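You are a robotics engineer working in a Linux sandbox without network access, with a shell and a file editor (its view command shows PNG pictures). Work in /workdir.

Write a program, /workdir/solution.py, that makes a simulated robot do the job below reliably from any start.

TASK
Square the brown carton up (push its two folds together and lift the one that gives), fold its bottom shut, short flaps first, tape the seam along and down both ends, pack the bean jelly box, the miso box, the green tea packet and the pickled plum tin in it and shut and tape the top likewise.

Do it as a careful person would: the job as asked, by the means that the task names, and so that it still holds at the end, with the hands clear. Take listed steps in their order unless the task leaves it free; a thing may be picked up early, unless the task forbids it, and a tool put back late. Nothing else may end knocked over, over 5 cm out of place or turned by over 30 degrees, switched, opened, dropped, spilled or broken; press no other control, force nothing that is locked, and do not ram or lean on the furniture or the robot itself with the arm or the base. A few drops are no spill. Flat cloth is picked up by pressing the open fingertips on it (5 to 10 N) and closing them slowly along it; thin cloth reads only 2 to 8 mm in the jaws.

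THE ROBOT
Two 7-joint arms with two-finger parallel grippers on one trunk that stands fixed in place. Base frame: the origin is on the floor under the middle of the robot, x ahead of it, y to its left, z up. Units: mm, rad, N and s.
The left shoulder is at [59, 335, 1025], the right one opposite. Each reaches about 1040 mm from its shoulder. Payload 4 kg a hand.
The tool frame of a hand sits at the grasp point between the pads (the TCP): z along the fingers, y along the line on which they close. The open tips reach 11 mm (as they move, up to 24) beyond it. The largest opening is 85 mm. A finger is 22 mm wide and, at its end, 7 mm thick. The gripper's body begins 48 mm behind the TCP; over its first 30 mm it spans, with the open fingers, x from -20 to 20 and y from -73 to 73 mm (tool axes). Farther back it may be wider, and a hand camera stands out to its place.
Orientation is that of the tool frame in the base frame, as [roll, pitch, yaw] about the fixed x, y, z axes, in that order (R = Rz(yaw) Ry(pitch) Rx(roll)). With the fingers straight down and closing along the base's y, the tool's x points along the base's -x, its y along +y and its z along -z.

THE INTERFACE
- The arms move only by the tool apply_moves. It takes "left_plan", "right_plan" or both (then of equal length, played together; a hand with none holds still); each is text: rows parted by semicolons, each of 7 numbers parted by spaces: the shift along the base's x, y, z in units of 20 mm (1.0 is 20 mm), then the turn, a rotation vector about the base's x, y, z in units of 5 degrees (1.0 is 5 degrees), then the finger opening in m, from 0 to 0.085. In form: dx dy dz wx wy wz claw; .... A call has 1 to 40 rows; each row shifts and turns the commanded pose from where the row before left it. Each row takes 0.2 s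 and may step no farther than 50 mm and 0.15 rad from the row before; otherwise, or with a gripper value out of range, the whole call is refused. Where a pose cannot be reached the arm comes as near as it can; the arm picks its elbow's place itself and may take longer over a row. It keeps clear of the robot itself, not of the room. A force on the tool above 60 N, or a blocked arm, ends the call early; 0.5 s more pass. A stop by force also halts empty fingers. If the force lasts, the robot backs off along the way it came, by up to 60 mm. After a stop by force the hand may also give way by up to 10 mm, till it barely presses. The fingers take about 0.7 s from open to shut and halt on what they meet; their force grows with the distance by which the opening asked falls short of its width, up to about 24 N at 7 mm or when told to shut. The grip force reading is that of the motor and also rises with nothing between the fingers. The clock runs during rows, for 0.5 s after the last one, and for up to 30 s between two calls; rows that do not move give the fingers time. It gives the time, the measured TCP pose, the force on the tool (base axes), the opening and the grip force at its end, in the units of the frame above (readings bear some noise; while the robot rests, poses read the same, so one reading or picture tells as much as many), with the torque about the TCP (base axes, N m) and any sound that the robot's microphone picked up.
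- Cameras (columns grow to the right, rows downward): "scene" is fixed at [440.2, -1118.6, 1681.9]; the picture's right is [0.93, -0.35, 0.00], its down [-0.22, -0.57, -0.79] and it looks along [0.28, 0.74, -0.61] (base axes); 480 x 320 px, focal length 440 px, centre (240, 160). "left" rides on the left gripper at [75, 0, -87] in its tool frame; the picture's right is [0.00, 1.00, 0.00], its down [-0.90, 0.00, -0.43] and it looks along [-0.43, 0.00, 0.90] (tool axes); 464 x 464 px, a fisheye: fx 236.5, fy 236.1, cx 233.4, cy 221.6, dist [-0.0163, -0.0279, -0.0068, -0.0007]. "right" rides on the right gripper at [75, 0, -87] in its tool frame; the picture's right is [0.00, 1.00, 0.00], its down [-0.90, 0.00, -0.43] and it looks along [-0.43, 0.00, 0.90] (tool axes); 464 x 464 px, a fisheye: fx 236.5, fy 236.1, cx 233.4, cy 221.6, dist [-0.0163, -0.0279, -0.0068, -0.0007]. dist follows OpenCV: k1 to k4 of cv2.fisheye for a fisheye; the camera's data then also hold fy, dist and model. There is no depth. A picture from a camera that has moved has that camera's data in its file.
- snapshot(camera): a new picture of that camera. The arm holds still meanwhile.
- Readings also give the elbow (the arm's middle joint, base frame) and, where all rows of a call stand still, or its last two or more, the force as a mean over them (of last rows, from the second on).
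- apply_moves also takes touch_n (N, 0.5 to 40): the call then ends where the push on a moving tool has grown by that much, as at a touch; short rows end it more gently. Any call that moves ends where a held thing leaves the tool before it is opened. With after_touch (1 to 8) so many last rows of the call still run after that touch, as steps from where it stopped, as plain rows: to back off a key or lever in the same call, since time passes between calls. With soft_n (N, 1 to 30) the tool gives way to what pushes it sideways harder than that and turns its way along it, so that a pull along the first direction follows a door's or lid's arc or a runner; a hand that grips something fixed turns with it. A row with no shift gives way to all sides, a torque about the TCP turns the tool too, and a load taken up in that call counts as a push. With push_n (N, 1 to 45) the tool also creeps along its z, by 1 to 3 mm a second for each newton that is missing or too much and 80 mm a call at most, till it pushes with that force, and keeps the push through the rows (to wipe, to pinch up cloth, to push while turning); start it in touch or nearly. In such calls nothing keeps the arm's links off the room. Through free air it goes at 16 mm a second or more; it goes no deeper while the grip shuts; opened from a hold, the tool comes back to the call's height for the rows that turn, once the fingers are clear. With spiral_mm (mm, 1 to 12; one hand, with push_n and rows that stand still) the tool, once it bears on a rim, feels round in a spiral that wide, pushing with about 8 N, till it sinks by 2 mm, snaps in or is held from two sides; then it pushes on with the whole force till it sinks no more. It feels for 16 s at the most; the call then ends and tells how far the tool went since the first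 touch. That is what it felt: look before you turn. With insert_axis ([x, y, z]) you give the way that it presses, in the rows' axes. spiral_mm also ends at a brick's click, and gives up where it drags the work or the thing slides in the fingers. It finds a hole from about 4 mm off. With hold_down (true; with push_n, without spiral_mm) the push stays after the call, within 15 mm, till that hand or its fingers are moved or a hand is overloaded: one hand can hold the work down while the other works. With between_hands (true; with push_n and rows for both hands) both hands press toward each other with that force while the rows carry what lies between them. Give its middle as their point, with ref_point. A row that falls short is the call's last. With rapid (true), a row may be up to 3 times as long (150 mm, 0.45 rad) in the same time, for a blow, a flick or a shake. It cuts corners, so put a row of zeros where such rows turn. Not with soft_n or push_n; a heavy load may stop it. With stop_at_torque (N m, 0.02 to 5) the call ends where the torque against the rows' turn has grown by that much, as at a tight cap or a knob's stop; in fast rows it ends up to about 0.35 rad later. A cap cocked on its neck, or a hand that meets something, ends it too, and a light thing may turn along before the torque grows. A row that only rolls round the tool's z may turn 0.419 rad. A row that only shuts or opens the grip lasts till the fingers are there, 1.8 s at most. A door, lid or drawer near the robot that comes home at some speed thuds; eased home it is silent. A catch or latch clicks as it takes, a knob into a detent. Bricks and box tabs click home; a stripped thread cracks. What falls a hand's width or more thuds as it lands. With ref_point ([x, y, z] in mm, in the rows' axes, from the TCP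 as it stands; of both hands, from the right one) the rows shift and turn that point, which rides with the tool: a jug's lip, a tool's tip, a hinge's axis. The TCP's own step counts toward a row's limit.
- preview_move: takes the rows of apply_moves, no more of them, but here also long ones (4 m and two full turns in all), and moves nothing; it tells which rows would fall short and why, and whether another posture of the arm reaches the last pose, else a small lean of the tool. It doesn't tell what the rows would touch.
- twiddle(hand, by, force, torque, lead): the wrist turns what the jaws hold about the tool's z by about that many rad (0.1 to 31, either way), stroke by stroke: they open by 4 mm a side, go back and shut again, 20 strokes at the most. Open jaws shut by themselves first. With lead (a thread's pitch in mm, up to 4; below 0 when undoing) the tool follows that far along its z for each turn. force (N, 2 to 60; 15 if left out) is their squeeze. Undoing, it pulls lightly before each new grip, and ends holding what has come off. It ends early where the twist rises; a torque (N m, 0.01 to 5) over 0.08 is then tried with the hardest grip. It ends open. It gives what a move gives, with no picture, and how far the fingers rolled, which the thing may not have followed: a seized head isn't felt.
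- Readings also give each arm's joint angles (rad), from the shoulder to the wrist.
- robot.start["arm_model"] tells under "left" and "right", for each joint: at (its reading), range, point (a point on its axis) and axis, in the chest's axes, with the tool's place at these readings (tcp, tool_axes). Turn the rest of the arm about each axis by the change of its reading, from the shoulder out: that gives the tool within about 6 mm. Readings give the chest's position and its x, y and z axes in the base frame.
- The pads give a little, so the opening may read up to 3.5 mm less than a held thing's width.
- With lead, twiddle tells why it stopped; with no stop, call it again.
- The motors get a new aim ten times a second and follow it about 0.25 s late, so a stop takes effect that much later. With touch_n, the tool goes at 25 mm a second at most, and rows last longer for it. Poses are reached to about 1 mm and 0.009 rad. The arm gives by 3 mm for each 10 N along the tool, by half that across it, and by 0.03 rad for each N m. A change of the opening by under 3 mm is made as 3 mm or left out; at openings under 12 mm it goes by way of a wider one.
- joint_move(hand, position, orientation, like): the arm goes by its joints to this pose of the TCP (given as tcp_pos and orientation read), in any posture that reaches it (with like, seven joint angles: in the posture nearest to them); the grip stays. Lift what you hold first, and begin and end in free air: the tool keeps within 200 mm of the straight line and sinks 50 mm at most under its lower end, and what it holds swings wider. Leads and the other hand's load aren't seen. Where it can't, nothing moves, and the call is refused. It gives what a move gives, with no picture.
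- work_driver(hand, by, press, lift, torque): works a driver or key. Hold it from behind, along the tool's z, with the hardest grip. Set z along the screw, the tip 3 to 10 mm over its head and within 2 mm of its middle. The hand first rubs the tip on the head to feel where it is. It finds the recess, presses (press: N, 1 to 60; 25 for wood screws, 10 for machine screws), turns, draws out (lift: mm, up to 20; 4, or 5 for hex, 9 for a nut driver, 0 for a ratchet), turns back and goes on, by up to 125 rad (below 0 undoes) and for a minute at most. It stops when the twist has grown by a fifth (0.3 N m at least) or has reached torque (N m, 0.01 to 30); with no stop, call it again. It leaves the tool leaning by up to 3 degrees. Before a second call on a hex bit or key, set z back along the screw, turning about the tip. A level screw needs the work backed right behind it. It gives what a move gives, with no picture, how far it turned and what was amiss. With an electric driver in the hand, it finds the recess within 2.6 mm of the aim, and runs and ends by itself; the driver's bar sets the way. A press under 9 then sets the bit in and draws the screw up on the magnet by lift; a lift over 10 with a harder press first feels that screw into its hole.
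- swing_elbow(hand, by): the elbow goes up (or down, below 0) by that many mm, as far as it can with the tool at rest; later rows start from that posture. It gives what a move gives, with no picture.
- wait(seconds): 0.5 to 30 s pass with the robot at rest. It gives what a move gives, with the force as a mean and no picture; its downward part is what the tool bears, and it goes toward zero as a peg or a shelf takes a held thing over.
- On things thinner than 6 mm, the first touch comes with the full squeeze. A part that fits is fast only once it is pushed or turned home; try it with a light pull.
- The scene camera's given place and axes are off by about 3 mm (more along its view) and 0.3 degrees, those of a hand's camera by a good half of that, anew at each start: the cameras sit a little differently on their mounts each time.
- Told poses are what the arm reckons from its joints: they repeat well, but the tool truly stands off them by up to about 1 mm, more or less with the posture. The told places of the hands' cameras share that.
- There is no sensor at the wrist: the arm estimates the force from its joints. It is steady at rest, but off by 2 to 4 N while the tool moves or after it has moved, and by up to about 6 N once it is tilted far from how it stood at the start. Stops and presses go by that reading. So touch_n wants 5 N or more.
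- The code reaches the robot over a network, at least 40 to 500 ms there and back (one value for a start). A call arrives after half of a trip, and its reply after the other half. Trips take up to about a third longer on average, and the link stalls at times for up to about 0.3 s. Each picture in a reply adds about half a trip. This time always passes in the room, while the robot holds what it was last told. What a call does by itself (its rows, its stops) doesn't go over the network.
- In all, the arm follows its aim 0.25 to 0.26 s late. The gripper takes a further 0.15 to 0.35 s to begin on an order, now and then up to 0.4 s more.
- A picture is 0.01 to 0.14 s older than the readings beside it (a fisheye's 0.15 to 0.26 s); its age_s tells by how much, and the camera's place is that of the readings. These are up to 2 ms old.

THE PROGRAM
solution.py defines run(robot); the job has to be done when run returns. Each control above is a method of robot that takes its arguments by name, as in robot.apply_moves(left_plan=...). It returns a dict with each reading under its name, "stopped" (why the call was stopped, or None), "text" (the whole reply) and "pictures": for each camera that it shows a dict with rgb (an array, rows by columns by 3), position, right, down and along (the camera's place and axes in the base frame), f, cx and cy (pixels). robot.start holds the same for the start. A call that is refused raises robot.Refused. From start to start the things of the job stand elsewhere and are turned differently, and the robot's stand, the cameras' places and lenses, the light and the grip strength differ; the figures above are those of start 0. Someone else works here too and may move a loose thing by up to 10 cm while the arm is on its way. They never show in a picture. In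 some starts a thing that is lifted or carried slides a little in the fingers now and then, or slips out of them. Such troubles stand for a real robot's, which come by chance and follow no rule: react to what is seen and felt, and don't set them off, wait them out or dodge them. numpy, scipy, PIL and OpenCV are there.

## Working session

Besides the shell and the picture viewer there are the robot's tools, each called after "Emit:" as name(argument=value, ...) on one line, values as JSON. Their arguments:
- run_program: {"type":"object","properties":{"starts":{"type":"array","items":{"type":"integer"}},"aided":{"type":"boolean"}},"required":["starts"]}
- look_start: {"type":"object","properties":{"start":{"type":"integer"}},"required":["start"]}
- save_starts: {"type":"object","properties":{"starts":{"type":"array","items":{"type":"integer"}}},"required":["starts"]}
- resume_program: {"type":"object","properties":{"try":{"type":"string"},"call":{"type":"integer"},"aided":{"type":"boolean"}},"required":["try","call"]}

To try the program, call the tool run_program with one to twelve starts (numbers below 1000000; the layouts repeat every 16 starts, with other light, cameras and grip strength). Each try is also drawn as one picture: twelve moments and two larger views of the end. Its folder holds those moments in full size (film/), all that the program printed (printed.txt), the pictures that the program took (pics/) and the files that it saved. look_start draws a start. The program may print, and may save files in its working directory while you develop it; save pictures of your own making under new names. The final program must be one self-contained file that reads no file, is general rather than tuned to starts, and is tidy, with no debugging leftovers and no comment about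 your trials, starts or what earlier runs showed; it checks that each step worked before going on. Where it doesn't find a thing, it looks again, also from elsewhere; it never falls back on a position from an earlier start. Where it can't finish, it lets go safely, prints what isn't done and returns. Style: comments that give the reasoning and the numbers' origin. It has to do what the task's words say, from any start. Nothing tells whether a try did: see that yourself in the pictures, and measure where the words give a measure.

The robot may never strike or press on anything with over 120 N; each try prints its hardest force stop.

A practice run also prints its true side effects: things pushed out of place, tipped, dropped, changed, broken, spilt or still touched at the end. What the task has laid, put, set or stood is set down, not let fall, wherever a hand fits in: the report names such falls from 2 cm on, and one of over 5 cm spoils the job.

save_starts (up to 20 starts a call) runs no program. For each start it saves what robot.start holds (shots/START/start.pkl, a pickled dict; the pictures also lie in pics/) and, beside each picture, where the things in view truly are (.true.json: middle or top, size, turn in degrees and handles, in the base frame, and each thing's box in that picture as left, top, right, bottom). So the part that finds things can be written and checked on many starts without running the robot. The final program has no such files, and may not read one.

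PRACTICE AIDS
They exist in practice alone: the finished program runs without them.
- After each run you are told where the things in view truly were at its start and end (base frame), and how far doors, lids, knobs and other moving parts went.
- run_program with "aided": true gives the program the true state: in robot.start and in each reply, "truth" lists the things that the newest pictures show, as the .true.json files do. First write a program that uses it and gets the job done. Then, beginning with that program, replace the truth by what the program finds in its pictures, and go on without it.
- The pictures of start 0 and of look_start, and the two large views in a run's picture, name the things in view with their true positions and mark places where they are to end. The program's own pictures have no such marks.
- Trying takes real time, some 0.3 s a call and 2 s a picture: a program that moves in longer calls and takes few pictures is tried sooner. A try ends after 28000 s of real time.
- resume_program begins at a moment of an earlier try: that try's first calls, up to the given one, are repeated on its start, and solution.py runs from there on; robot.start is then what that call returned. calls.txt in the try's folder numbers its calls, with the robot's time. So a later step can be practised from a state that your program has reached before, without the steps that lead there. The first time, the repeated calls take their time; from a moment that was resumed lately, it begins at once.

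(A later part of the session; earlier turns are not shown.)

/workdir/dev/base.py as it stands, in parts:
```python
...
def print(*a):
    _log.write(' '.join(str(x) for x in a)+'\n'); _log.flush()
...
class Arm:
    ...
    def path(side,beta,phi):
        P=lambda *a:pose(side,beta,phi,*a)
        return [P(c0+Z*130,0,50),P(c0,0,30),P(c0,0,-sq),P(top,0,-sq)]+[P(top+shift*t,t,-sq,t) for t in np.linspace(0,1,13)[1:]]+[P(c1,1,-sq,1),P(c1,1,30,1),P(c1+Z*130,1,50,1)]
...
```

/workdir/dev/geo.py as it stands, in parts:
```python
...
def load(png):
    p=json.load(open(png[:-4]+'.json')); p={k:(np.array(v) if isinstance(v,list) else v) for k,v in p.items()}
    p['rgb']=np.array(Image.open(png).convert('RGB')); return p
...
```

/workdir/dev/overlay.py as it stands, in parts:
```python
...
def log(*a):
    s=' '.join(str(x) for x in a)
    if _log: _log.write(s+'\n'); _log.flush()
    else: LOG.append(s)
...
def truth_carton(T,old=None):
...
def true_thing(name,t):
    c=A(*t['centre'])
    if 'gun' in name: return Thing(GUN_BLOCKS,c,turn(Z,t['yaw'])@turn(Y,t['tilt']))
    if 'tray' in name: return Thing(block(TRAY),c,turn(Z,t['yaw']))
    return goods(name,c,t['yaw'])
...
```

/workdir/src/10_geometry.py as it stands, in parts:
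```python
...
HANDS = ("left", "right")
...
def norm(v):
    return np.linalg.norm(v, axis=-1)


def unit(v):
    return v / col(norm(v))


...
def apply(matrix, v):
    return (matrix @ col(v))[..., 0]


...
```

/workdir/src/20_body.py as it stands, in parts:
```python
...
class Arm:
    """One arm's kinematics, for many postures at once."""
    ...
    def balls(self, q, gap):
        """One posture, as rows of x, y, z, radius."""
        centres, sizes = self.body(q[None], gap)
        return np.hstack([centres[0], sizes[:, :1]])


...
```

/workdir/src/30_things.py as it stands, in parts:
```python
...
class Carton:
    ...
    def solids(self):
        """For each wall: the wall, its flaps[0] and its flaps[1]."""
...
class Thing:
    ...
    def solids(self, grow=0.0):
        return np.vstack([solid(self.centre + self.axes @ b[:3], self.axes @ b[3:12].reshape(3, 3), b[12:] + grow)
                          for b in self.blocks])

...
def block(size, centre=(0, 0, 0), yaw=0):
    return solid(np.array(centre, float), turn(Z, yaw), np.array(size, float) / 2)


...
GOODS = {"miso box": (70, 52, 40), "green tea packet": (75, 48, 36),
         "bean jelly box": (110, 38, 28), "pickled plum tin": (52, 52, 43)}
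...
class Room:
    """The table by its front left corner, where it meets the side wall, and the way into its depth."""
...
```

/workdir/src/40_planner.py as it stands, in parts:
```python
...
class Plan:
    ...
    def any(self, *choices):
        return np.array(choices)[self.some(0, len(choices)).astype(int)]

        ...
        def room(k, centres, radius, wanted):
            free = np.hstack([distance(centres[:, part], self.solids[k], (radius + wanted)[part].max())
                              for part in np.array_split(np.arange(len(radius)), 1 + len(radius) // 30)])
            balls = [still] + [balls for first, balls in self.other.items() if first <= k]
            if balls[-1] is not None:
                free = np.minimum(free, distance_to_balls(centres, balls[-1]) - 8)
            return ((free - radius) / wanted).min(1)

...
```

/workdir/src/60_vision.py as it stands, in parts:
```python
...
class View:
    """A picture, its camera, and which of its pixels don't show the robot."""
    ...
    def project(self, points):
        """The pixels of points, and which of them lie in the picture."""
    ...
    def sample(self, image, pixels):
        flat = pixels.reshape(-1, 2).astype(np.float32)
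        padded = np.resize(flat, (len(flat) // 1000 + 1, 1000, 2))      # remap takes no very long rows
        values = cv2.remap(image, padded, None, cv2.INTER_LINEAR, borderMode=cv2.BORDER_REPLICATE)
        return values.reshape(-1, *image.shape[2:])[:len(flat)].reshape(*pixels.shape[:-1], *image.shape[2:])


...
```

View /workdir/tmp/m.png

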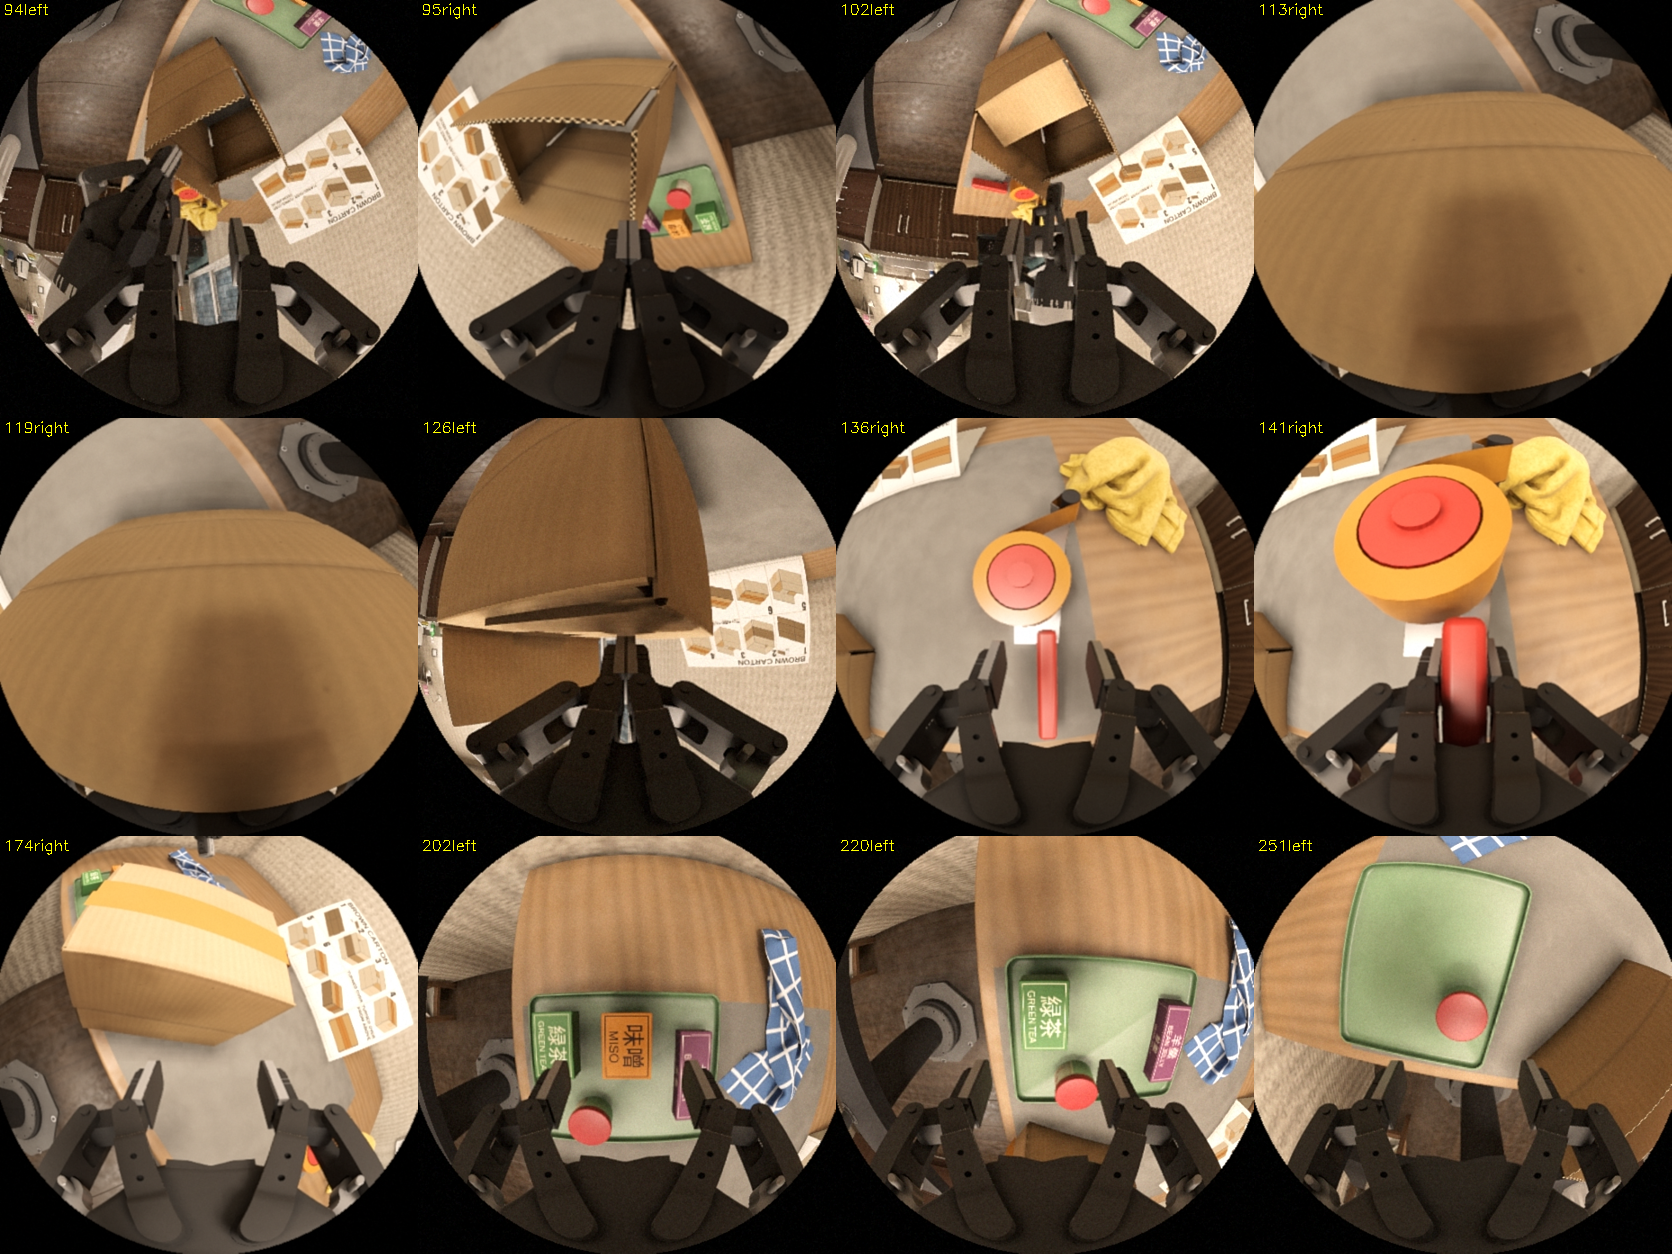

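```bash
cd /workdir; for d in runs/04[0-8]_*; do awk -v d=$(basename $d) '/^== /{s=$2} /carton off by/{t=$0; gsub(/.*\[ */,"",t); gsub(/\].*/,"",t); split(t,a," "); if (a[1]*a[1]+a[2]*a[2]>225) print d, s, substr($0,1,70)}' $d/log.txt; done | head -40; for d in runs/048_*; do echo $(basename $d) $(grep -c "plan pack" $d/log.txt) $(grep -c "plan take" $d/log.txt) $(grep -c "plan square" $d/log.txt) $(tail -1 $d/log.txt | cut -c1-90); done; cat tmp/mockall.txt | cut -c1-250; python3 - <<'EOF'
import pickle
s=pickle.load(open('/workdir/runs/048_start4/shot141.pkl','rb')); print(s['pic']); print(s['truth']['red tape gun'])
s=pickle.load(open('/workdir/runs/048_start4/shot202.pkl','rb')); print(s['truth']['miso box'], s['truth']['green tray'])
EOF
```

```text
048_start0 6    carton off by [ 13.3 -12.5   0. ] 1.7 deg lewa=88.5 ribofl=65.5
048_start1 6    carton off by [ 23.4 -21.2   0. ] 1.9 deg lewa=88.1 ribofl=47.9
048_start1 10    carton off by [ 250.  -237.9   -0. ] 40.4 deg lewa=87.6 lebofl=89.9
048_start11 6    carton off by [ 21.3 -13.    0. ] 3.8 deg lewa=87.4 ribofl=58.7
048_start12 6    carton off by [ 93.1 -39.9  -0. ] 1.8 deg ribofl=12.5 frbofl=-1.4 l
048_start2 10    carton off by [ -63.2 -185.4  -49.1] 90.4 deg lewa=88.4 babofl=90.2
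048_start3 6    carton off by [-18.8  -2.5   0. ] 4.2 deg frbofl=1.4 lebofl=72.6 ri
048_start4 6    carton off by [ 33.  -19.1  -0. ] 2.6 deg lewa=88.4 ribofl=45.7
048_start4 6    carton off by [-13.5   8.7   0. ] 0.5 deg ribofl=45.4 lebofl=65.9 l
048_start5 2    carton off by [ 2.  15.3  0.1] 2.5 deg lewa=2
048_start5 6    carton off by [ 11.7 -12.7  -0. ] 0.2 deg lewa=89.1 ribofl=65.3
048_start8 6    carton off by [-17.5  -3.5  -0. ] 0.1 deg babofl=-1.4 lebofl=78.3 l
048_start8 6    carton off by [-13.3   8.8   0. ] 2.8 deg babofl=-1.4 lebofl=78 rib
048_start9 5    carton off by [18.1 -7.   0. ] 0.5 deg lewa=88.3
048_start0 4 3 2 == END call 342 t=871 heard: rip, rip, rip, ripheard: ripheard: rip, rip, rip, rip, rip, r
048_start1 0 1 2 FAILED 10 turn the carton on its end Trouble('no way to turn the carton')
048_start10 0 0 6 FAILED 3 square the carton Trouble('a move was stopped: stopped in row 17 (right hand): th
048_start11 0 0 2 FAILED 6 shut the bottom Trouble('no way to fold a long flap')
048_start12 0 0 2 FAILED 6 shut the bottom Trouble('no way to fold a long flap')
048_start13 4 3 2 == END call 366 t=948 heard: rip, rip, rip, rip, ripheard: ripheard: rip, rip, rip, rip, r
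048_start2 0 1 2 FAILED 10 turn the carton on its end Trouble('no way to turn the carton')
048_start3 0 0 2 FAILED 6 shut the bottom Trouble('no way to fold a long flap')
048_start4 4 3 2 == END call 349 t=884 heard: rip, rip, rip, ripheard: rip, ripheard: rip, rip, rip, rip, r
048_start5 4 3 2 FAILED 20 tape the top Trouble('a move was stopped: out of reach')
048_start8 0 1 2 FAILED 12 put it in place Trouble('the carton would not go to its place')
048_start9 0 1 2 FAILED 7 take the tape gun Trouble('a move was stopped: stopped in row 15 (right hand): th
{'position': array([ 676.4, -448.5, 1011.4]), 'right': array([-1.373e-01, -9.905e-01, -8.000e-04]), 'down': array([-0.9879,  0.1369, -0.0734]), 'along': array([ 0.0728, -0.0092, -0.9973]), 'f': 236.5, 'cx': 233.4, 'cy': 221.6, 'fy': 236.1, 'dist': array([-0.0163, -0.0279, -0.0068, -0.0007]), 'model': 'fisheye', 'age_s': 0.238}
{'name': 'red tape gun', 'centre': [706.0, -434.0, 892.0], 'size': [307.0, 125.0, 58.0], 'yaw': -8.0, 'tilt': 11, 'foot_top_z': [834.0, 950.0], 'handles': [[613.0, -439.0, 910.0]]}
{'name': 'miso box', 'centre': [664.0, 301.0, 764.0], 'size': [70.0, 52.0, 40.0], 'yaw': -91.0, 'tilt': 0, 'foot_top_z': [744.0, 784.0]} {'name': 'green tray', 'centre': [659.0, 261.0, 747.0], 'size': [200.0, 240.0, 14.0], 'yaw': -91.0, 'tilt': 0, 'foot_top_z': [740.0, 754.0]}awk: fatal: cannot open file `runs/046_start11/log.txt' for reading: No such file or directory
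awk: fatal: cannot open file `runs/047_start12/log.txt' for reading: No such file or directory
```

```bash
cd /workdir; python3 - <<'EOF'
import glob,pickle,numpy as np
for d in sorted(glob.glob('runs/04[0-8]_*')):
    last={}; out=[]
    for f in sorted(glob.glob(d+'/shot*.pkl')):
        s=pickle.load(open(f,'rb'))
        for n,t in s['truth'].items():
            if 'carton' in n: continue
            c=np.r_[t['centre'],t.get('yaw',0)]
            if n in last and np.linalg.norm(c[:2]-last[n][0][:2])>6 and abs(c[2]-last[n][0][2])<6 and 'gun' not in s['step'] and (n.split()[1] not in last[n][2] or n.split()[1] in s['step']): out.append('%s %s->%s %s [%s]'%(n,last[n][1],s['n'],np.round(c-last[n][0]),s['step']))
            last[n]=(c,s['n'],s['step'])
    if out: print(d,out)
EOF
grep -il "someone\|moved by" runs/*/printed.txt runs/*/calls.txt | head; cat tmp/mockall.txt | cut -c1-250
```

```text
runs/048_start0 ['bean jelly box 270->277 [ 8. -7.  0.  1.] [shut the top]', 'miso box 270->277 [ 7. -8.  0.  1.] [shut the top]', 'pickled plum tin 270->277 [ 6. -8.  0.  1.] [shut the top]']
runs/048_start2 ['red tape gun 141->143 [-6. -4.  1. 53.] [tape the bottom]']
```

```bash
cd /workdir; awk -v a=13 -v b=16 '/^== [0-9]/{on=($2>=a&&$2<=b)} on' runs/048_start0/log.txt | cut -c1-170 | head -50; python3 - <<'EOF'
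import glob,pickle,numpy as np
for f in sorted(glob.glob('runs/048_start0/shot*.pkl')):
    s=pickle.load(open(f,'rb')); t=s['truth'].get('green tea packet')
    if t and s['n']>190: print(s['n'],s['cam'],s['step'],t['centre'],t['yaw'],t['tilt'])
EOF
cat runs/048_start0/printed.txt | head; sed -n 215,235p runs/048_start0/calls.txt | cut -c1-120
```

```text
== 13 pack the miso box  call 192  t=480
 plan pack the miso box =0.68 0.66>0.68>0.69>0.69>0.68>0.68 6s ['l az168 ln23']
      why: 0.68 l leave33 [  7 -62 -79] s18
  204   512 lift+carr L e[0 0 1] F[-3  0  0] g52 
  205   517 in        L e[-1  0  1] F[-1  0 -1] g52 
  206   518 down      L e[0 0 1] F[-2  2  2] g52 
== 14 pack the green tea packet  call 208  t=523
 plan pack the green tea packet =0.67 0.66>0.66>0.66>0.67>0.67>0.67 10s ['l az147 ln15']
      why: 0.67 l leave36 [  7 -61 -78] s18
  218   544 near      L e[4 0 8] F[ 2  1 11] g72 
  220   554 lift+carr L e[-1 -1  0] F[-1  0  0] g0 
  221   558 in        L e[-1  0 -1] F[-1  0  2] g0 
  222   560 down      L e[-1  0  0] F[-1  0  2] g0 
== 15 pack the bean jelly box  call 224  t=564
 plan pack the bean jelly box =0.77 0.69>0.77>0.76>0.77>0.76>0.77 6s ['l az133 ln29']
  235   593 lift+carr L e[ 1  1 -1] F[-2  0 -2] g38 
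  236   597 in        L e[ 0  0 -2] F[-2  0  0] g38 
  237   598 down      L e[ 0 -1  1] F[-2  0  3] g38 
== 16 pack the pickled plum tin  call 239  t=602
 plan pack the pickled plum tin =0.67 0.66>0.66>0.66>0.67>0.67>0.67 6s ['l az128 ln15']
      why: 0.67 l down25 [ -7 -62 -79] s18 ; 0.96 l reach in21
  251   630 lift+carr L e[ 0 -1 -1] F[-2  1  0] g52 
  252   634 in        L e[ 1 -1  0] F[-1  0  1] g52 
  253   635 down      L e[ 1  0 -1] F[0 1 1] g52 
191 left turn the carton upright [580.0, 206.0, 762.0] -95.0 0
192 right turn the carton upright [580.0, 206.0, 762.0] -95.0 0
198 left pack the miso box [580.0, 206.0, 762.0] -95.0 0
199 right pack the miso box [580.0, 206.0, 762.0] -95.0 0
200 left pack the miso box [580.0, 206.0, 762.0] -95.0 0
201 right pack the miso box [580.0, 206.0, 762.0] -95.0 0
214 left pack the green tea packet [580.0, 206.0, 762.0] -95.0 0
215 right pack the green tea packet [580.0, 206.0, 762.0] -95.0 0
216 left pack the green tea packet [580.0, 206.0, 762.0] -95.0 0
217 right pack the green tea packet [580.0, 206.0, 762.0] -95.0 0
229 left pack the bean jelly box [612.0, 198.0, 768.0] -97.0 90
230 right pack the bean jelly box [612.0, 198.0, 768.0] -97.0 90
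231 left pack the bean jelly box [612.0, 198.0, 768.0] -97.0 90
232 right pack the bean jelly box [612.0, 198.0, 768.0] -97.0 90
245 left pack the pickled plum tin [612.0, 198.0, 768.0] -97.0 90
246 right pack the pickled plum tin [612.0, 198.0, 768.0] -97.0 90
247 left pack the pickled plum tin [612.0, 198.0, 768.0] -97.0 90
248 right pack the pickled plum tin [612.0, 198.0, 768.0] -97.0 90
262 left shut the top [612.0, 198.0, 768.0] -97.0 90
263 right shut the top [612.0, 198.0, 768.0] -97.0 90
269 left shut the top [612.0, 198.0, 768.0] -97.0 90
270 right shut the top [612.0, 198.0, 768.0] -97.0 90
277 left shut the top [612.0, 198.0, 768.0] -97.0 90
278 right shut the top [612.0, 198.0, 768.0] -97.0 90
280 left shut the top [612.0, 198.0, 768.0] -97.0 90
281 right shut the top [612.0, 198.0, 768.0] -97.0 90
284 scene shut the top [612.0, 198.0, 768.0] -97.0 90
287 left shut the top [612.0, 198.0, 768.0] -97.0 90
296 right shut the top [612.0, 198.0, 768.0] -97.0 90
300 scene shut the top [612.0, 198.0, 768.0] -97.0 90
307 right take the tape gun [612.0, 198.0, 768.0] -97.0 90
309 right take the tape gun [612.0, 198.0, 768.0] -97.0 90
314 right take the tape gun [612.0, 198.0, 768.0] -97.0 90
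320 right tape the top [612.0, 198.0, 768.0] -97.0 90
328 scene tape the top [612.0, 198.0, 768.0] -97.0 90
331 right put the tape gun back [612.0, 198.0, 768.0] -97.0 90
215 541.0 s snapshot
216 541.5 s snapshot
217 544.4 s apply_moves
218 546.5 s apply_moves
219 553.5 s apply_moves
220 558.0 s apply_moves
221 559.5 s apply_moves
222 561.0 s apply_moves
223 564.4 s apply_moves
224 566.8 s joint_move
225 574.0 s joint_move
226 576.9 s joint_move
227 579.9 s joint_move
228 580.0 s snapshot
229 580.3 s snapshot
230 580.6 s snapshot
231 581.0 s snapshot
232 584.0 s apply_moves
233 585.9 s apply_moves
234 593.0 s apply_moves
235 596.7 s apply_moves
```

```bash
cd /workdir; cat tmp/mockall.txt | cut -c1-250; cat > dev/data.py <<'EOF'
"""looks of earlier runs: groups of shots taken at one moment, with the truth"""
import sys,glob,pickle,os; sys.path.insert(0,'/workdir/dev'); os.environ['OMP_NUM_THREADS']=os.environ['OPENBLAS_NUM_THREADS']='1'
import numpy as np, build, cv2
G={}; exec(compile(build.dev(99,verbose=False,mock=True),'sol','exec'),G); globals().update({k:v for k,v in G.items() if not k.startswith('__')})
def rundir(r):
    rr=r.split('_'); return glob.glob('/workdir/runs/%03d_*%s'%(int(rr[0]),'start'+rr[1] if rr[1:] else ''))[0]
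def arms_of(d):
    keep=pickle.load(open(sorted(glob.glob(d+'/state*.pkl'))[0],'rb'))[2]; return {h:Arm(keep,h) for h in HANDS}
def room_of(d):
    import json; r=json.load(open(d+'/layout.json'))['room']; return Room(np.array(r[0]),r[1])
def load(f):
    s=pickle.load(open(f,'rb')); s['pic']['rgb']=cv2.imdecode(s['jpg'],1); return s
def groups(d):
    out=[]
    for f in sorted(glob.glob(d+'/shot*.pkl')):
        s=load(f)
        if out and out[-1][-1]['n']==s['n']-1 and s['cam'] not in [o['cam'] for o in out[-1]]: out[-1].append(s)
        else: out.append([s])
    return out
def truth(g):
    T={}
    for s in g: T.update(s['truth'])
    return T
def as_carton(dct):
    c=object.__new__(Carton); c.__dict__.update(dct); return c
EOF
cat > tmp/c.py <<'EOF'
import sys; sys.path.insert(0,'dev')
from data import *
def cast(origin,pts,solids):
    ax=solids[:,3:12].reshape(-1,3,3); o=np.einsum('sij,si->sj',ax,origin-solids[:,:3]); d=np.einsum('sij,ni->nsj',ax,pts-origin)+1e-9
    a,b=(-solids[:,12:]-o)/d,(solids[:,12:]-o)/d; t0,t1=np.minimum(a,b).max(2),np.maximum(a,b).min(2)
    t=np.where((t0<t1)&(t0>0),t0,np.inf); return t.min(1),t.argmin(1)
rng=np.random.default_rng(0); S={}
for d in sorted(glob.glob('runs/048_*')):
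    arms=arms_of(d); room=room_of(d); white={}
    for g in groups(d):
        T=truth(g); c=truth_carton(T)
        if c is not None: c.flaps=np.nan_to_num(c.flaps)
        th={n:true_thing(n,T[n]).solids() for n in [*GOODS,'green tray'] if n in T and T[n]['tilt']<3}
        if 'green tray' in th: th['green tray']=th['green tray'].copy(); th['green tray'][0,2]-=10
        if c is not None: th['carton']=c.solids()
        th['mat']=block((250,620,2),room.corner+room.deep*180-room.leftward*650-Z,room.yaw)
        if 'red tape gun' in T: th['gun']=true_thing('gun',T['red tape gun']).solids(6)
        if c is None: continue
        al=np.vstack(list(th.values())); who=np.concatenate([[n]*len(s) for n,s in th.items()])
        for s in g:
            if s['cam']=='scene': continue
            v=View(s['pic'],None); balls=np.vstack([arms[h].balls(s['q'][h],s['gap'][h]) for h in HANDS]); balls=balls[norm(balls[:,:3]-v.place)>balls[:,3]+25]
            im=cv2.GaussianBlur(v.rgb,(0,0),1)+6; tint=np.stack([np.log(im[...,0]/im[...,1]),np.log(im[...,1]/im[...,2]),im.max(2)],-1)
            for n,so in th.items():
                if n=='gun': continue
                k=rng.integers(len(so),size=200); p=so[k,:3]+apply(so[k,3:12].reshape(-1,3,3),so[k,12:]*rng.uniform(-.75,.75,(200,3)))
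                px,ok=v.project(p); t,i=cast(v.place,p,al); ok&=who[i]==n
                u=unit(p-v.place); rel=balls[:,:3]-v.place; along=u@rel.T; ok&=~((norm(rel)**2-along**2<(balls[:,3]+12)**2)&(along>0)).any(1)
                if ok.sum()>10: S.setdefault((d[-2:],s['cam']),{}).setdefault(n,[]).append(v.sample(tint,px[ok]))
pickle.dump(S,open('tmp/tints.pkl','wb'))
im=np.full((900,900,3),255,np.uint8); cols={'mat':(120,120,120),'carton':(30,80,150),'miso box':(0,140,255),'green tea packet':(0,100,0),'green tray':(100,255,100),'bean jelly box':(160,0,160),'pickled plum tin':(0,0,255)}
for key,D in S.items():
    w=np.median(np.vstack(D['mat']),0); print(key,np.round(w,2).tolist(),'mat by picture sd',np.round(np.std([np.median(x,0) for x in D['mat']],0),3).tolist())
    for n,L in D.items():
        x=np.vstack(L); x=x[rng.integers(len(x),size=400)]-w
        for a,b,_ in x: cv2.circle(im,(int(300+a*400),int(600-b*400)),0,cols[n])
for k in np.arange(-.5,1.6,.25): cv2.line(im,(int(300+k*400),595),(int(300+k*400),605),0); cv2.line(im,(295,int(600-k*400)),(305,int(600-k*400)),0)
cv2.imwrite('tmp/m.png',im)
EOF
time python3 tmp/c.py
```

```text
 7 spot [ 613.3 -109.   740. ] -42.0 2:square=0.56 6:fold=0.64 | == END call 221 t=712  (60s)
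 9 spot [ 607. -156.  740.] -48.0  | == END call 229 t=738  (63s)
15 spot [ 611.5 -150.   740. ] -48.0 13:pack=0.63 | == END call 224 t=722  (55s)
13 spot [627.5 200.3 740. ] -30.0 2:square=0.43 3:square=0.43 18:fold=0.63 SLID | == END call 215 t=700  (61s)
('t0', 'left') [0.029999999329447746, 0.12999999523162842, 126.80000305175781] mat by picture sd [0.004999999888241291, 0.00800000037997961, 11.277999877929688]
('t0', 'right') [0.07000000029802322, 0.10999999940395355, 155.80999755859375] mat by picture sd [0.004000000189989805, 0.008999999612569809, 17.165000915527344]
('t1', 'left') [0.029999999329447746, 0.07999999821186066, 140.8800048828125] mat by picture sd [0.008999999612569809, 0.013000000268220901, 19.606000900268555]
('t1', 'right') [0.07000000029802322, 0.11999999731779099, 177.94000244140625] mat by picture sd [0.008999999612569809, 0.008999999612569809, 17.631000518798828]
('10', 'left') [0.03999999910593033, 0.10999999940395355, 169.36000061035156] mat by picture sd [0.004999999888241291, 0.0020000000949949026, 6.540999889373779]
('10', 'right') [0.09000000357627869, 0.12999999523162842, 192.6300048828125] mat by picture sd [0.023000000044703484, 0.03400000184774399, 9.779999732971191]
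('11', 'left') [0.05000000074505806, 0.03999999910593033, 144.6199951171875] mat by picture sd [0.003000000026077032, 0.003000000026077032, 9.550000190734863]
('11', 'right') [0.07999999821186066, 0.07000000029802322, 164.72999572753906] mat by picture sd [0.009999999776482582, 0.017999999225139618, 21.274999618530273]
('12', 'left') [0.05000000074505806, 0.10000000149011612, 154.3000030517578] mat by picture sd [0.004999999888241291, 0.009999999776482582, 19.493000030517578]
('12', 'right') [0.10999999940395355, 0.12999999523162842, 145.8800048828125] mat by picture sd [0.00800000037997961, 0.010999999940395355, 24.576000213623047]
('13', 'left') [0.029999999329447746, 0.09000000357627869, 139.27999877929688] mat by picture sd [0.004000000189989805, 0.00800000037997961, 10.303999900817871]
('13', 'right') [0.029999999329447746, 0.10000000149011612, 128.36000061035156] mat by picture sd [0.02800000086426735, 0.039000000804662704, 16.6299991607666]
('t2', 'left') [0.05999999865889549, 0.11999999731779099, 118.37999725341797] mat by picture sd [0.007000000216066837, 0.00800000037997961, 14.579999923706055]
('t2', 'right') [0.05999999865889549, 0.10000000149011612, 137.94000244140625] mat by picture sd [0.00800000037997961, 0.010999999940395355, 18.083999633789062]
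('t3', 'left') [0.05000000074505806, 0.10999999940395355, 138.0800018310547] mat by picture sd [0.0020000000949949026, 0.004000000189989805, 7.947000026702881]
('t3', 'right') [0.03999999910593033, 0.07999999821186066, 130.14999389648438] mat by picture sd [0.004999999888241291, 0.007000000216066837, 14.892000198364258]
('t4', 'left') [0.11999999731779099, 0.1599999964237213, 165.16000366210938] mat by picture sd [0.003000000026077032, 0.008999999612569809, 13.288000106811523]
('t4', 'right') [0.10000000149011612, 0.12999999523162842, 191.1999969482422] mat by picture sd [0.006000000052154064, 0.006000000052154064, 18.051000595092773]
('t5', 'left') [0.029999999329447746, 0.05000000074505806, 131.1199951171875] mat by picture sd [0.003000000026077032, 0.007000000216066837, 10.668999671936035]
('t5', 'right') [0.03999999910593033, 0.07000000029802322, 137.9499969482422] mat by picture sd [0.023000000044703484, 0.028999999165534973, 12.196000099182129]
('t8', 'left') [0.11999999731779099, 0.12999999523162842, 151.8300018310547] mat by picture sd [0.010999999940395355, 0.017000000923871994, 27.957000732421875]
('t8', 'right') [0.09000000357627869, 0.10999999940395355, 138.74000549316406] mat by picture sd [0.004000000189989805, 0.007000000216066837, 14.699999809265137]
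('t9', 'left') [0.10999999940395355, 0.17000000178813934, 148.9600067138672] mat by picture sd [0.003000000026077032, 0.009999999776482582, 17.138999938964844]
('t9', 'right') [0.03999999910593033, 0.07999999821186066, 138.85000610351562] mat by picture sd [0.006000000052154064, 0.009999999776482582, 15.980999946594238]
real	0m38.269s
user	0m37.963s
sys	0m0.280s
```

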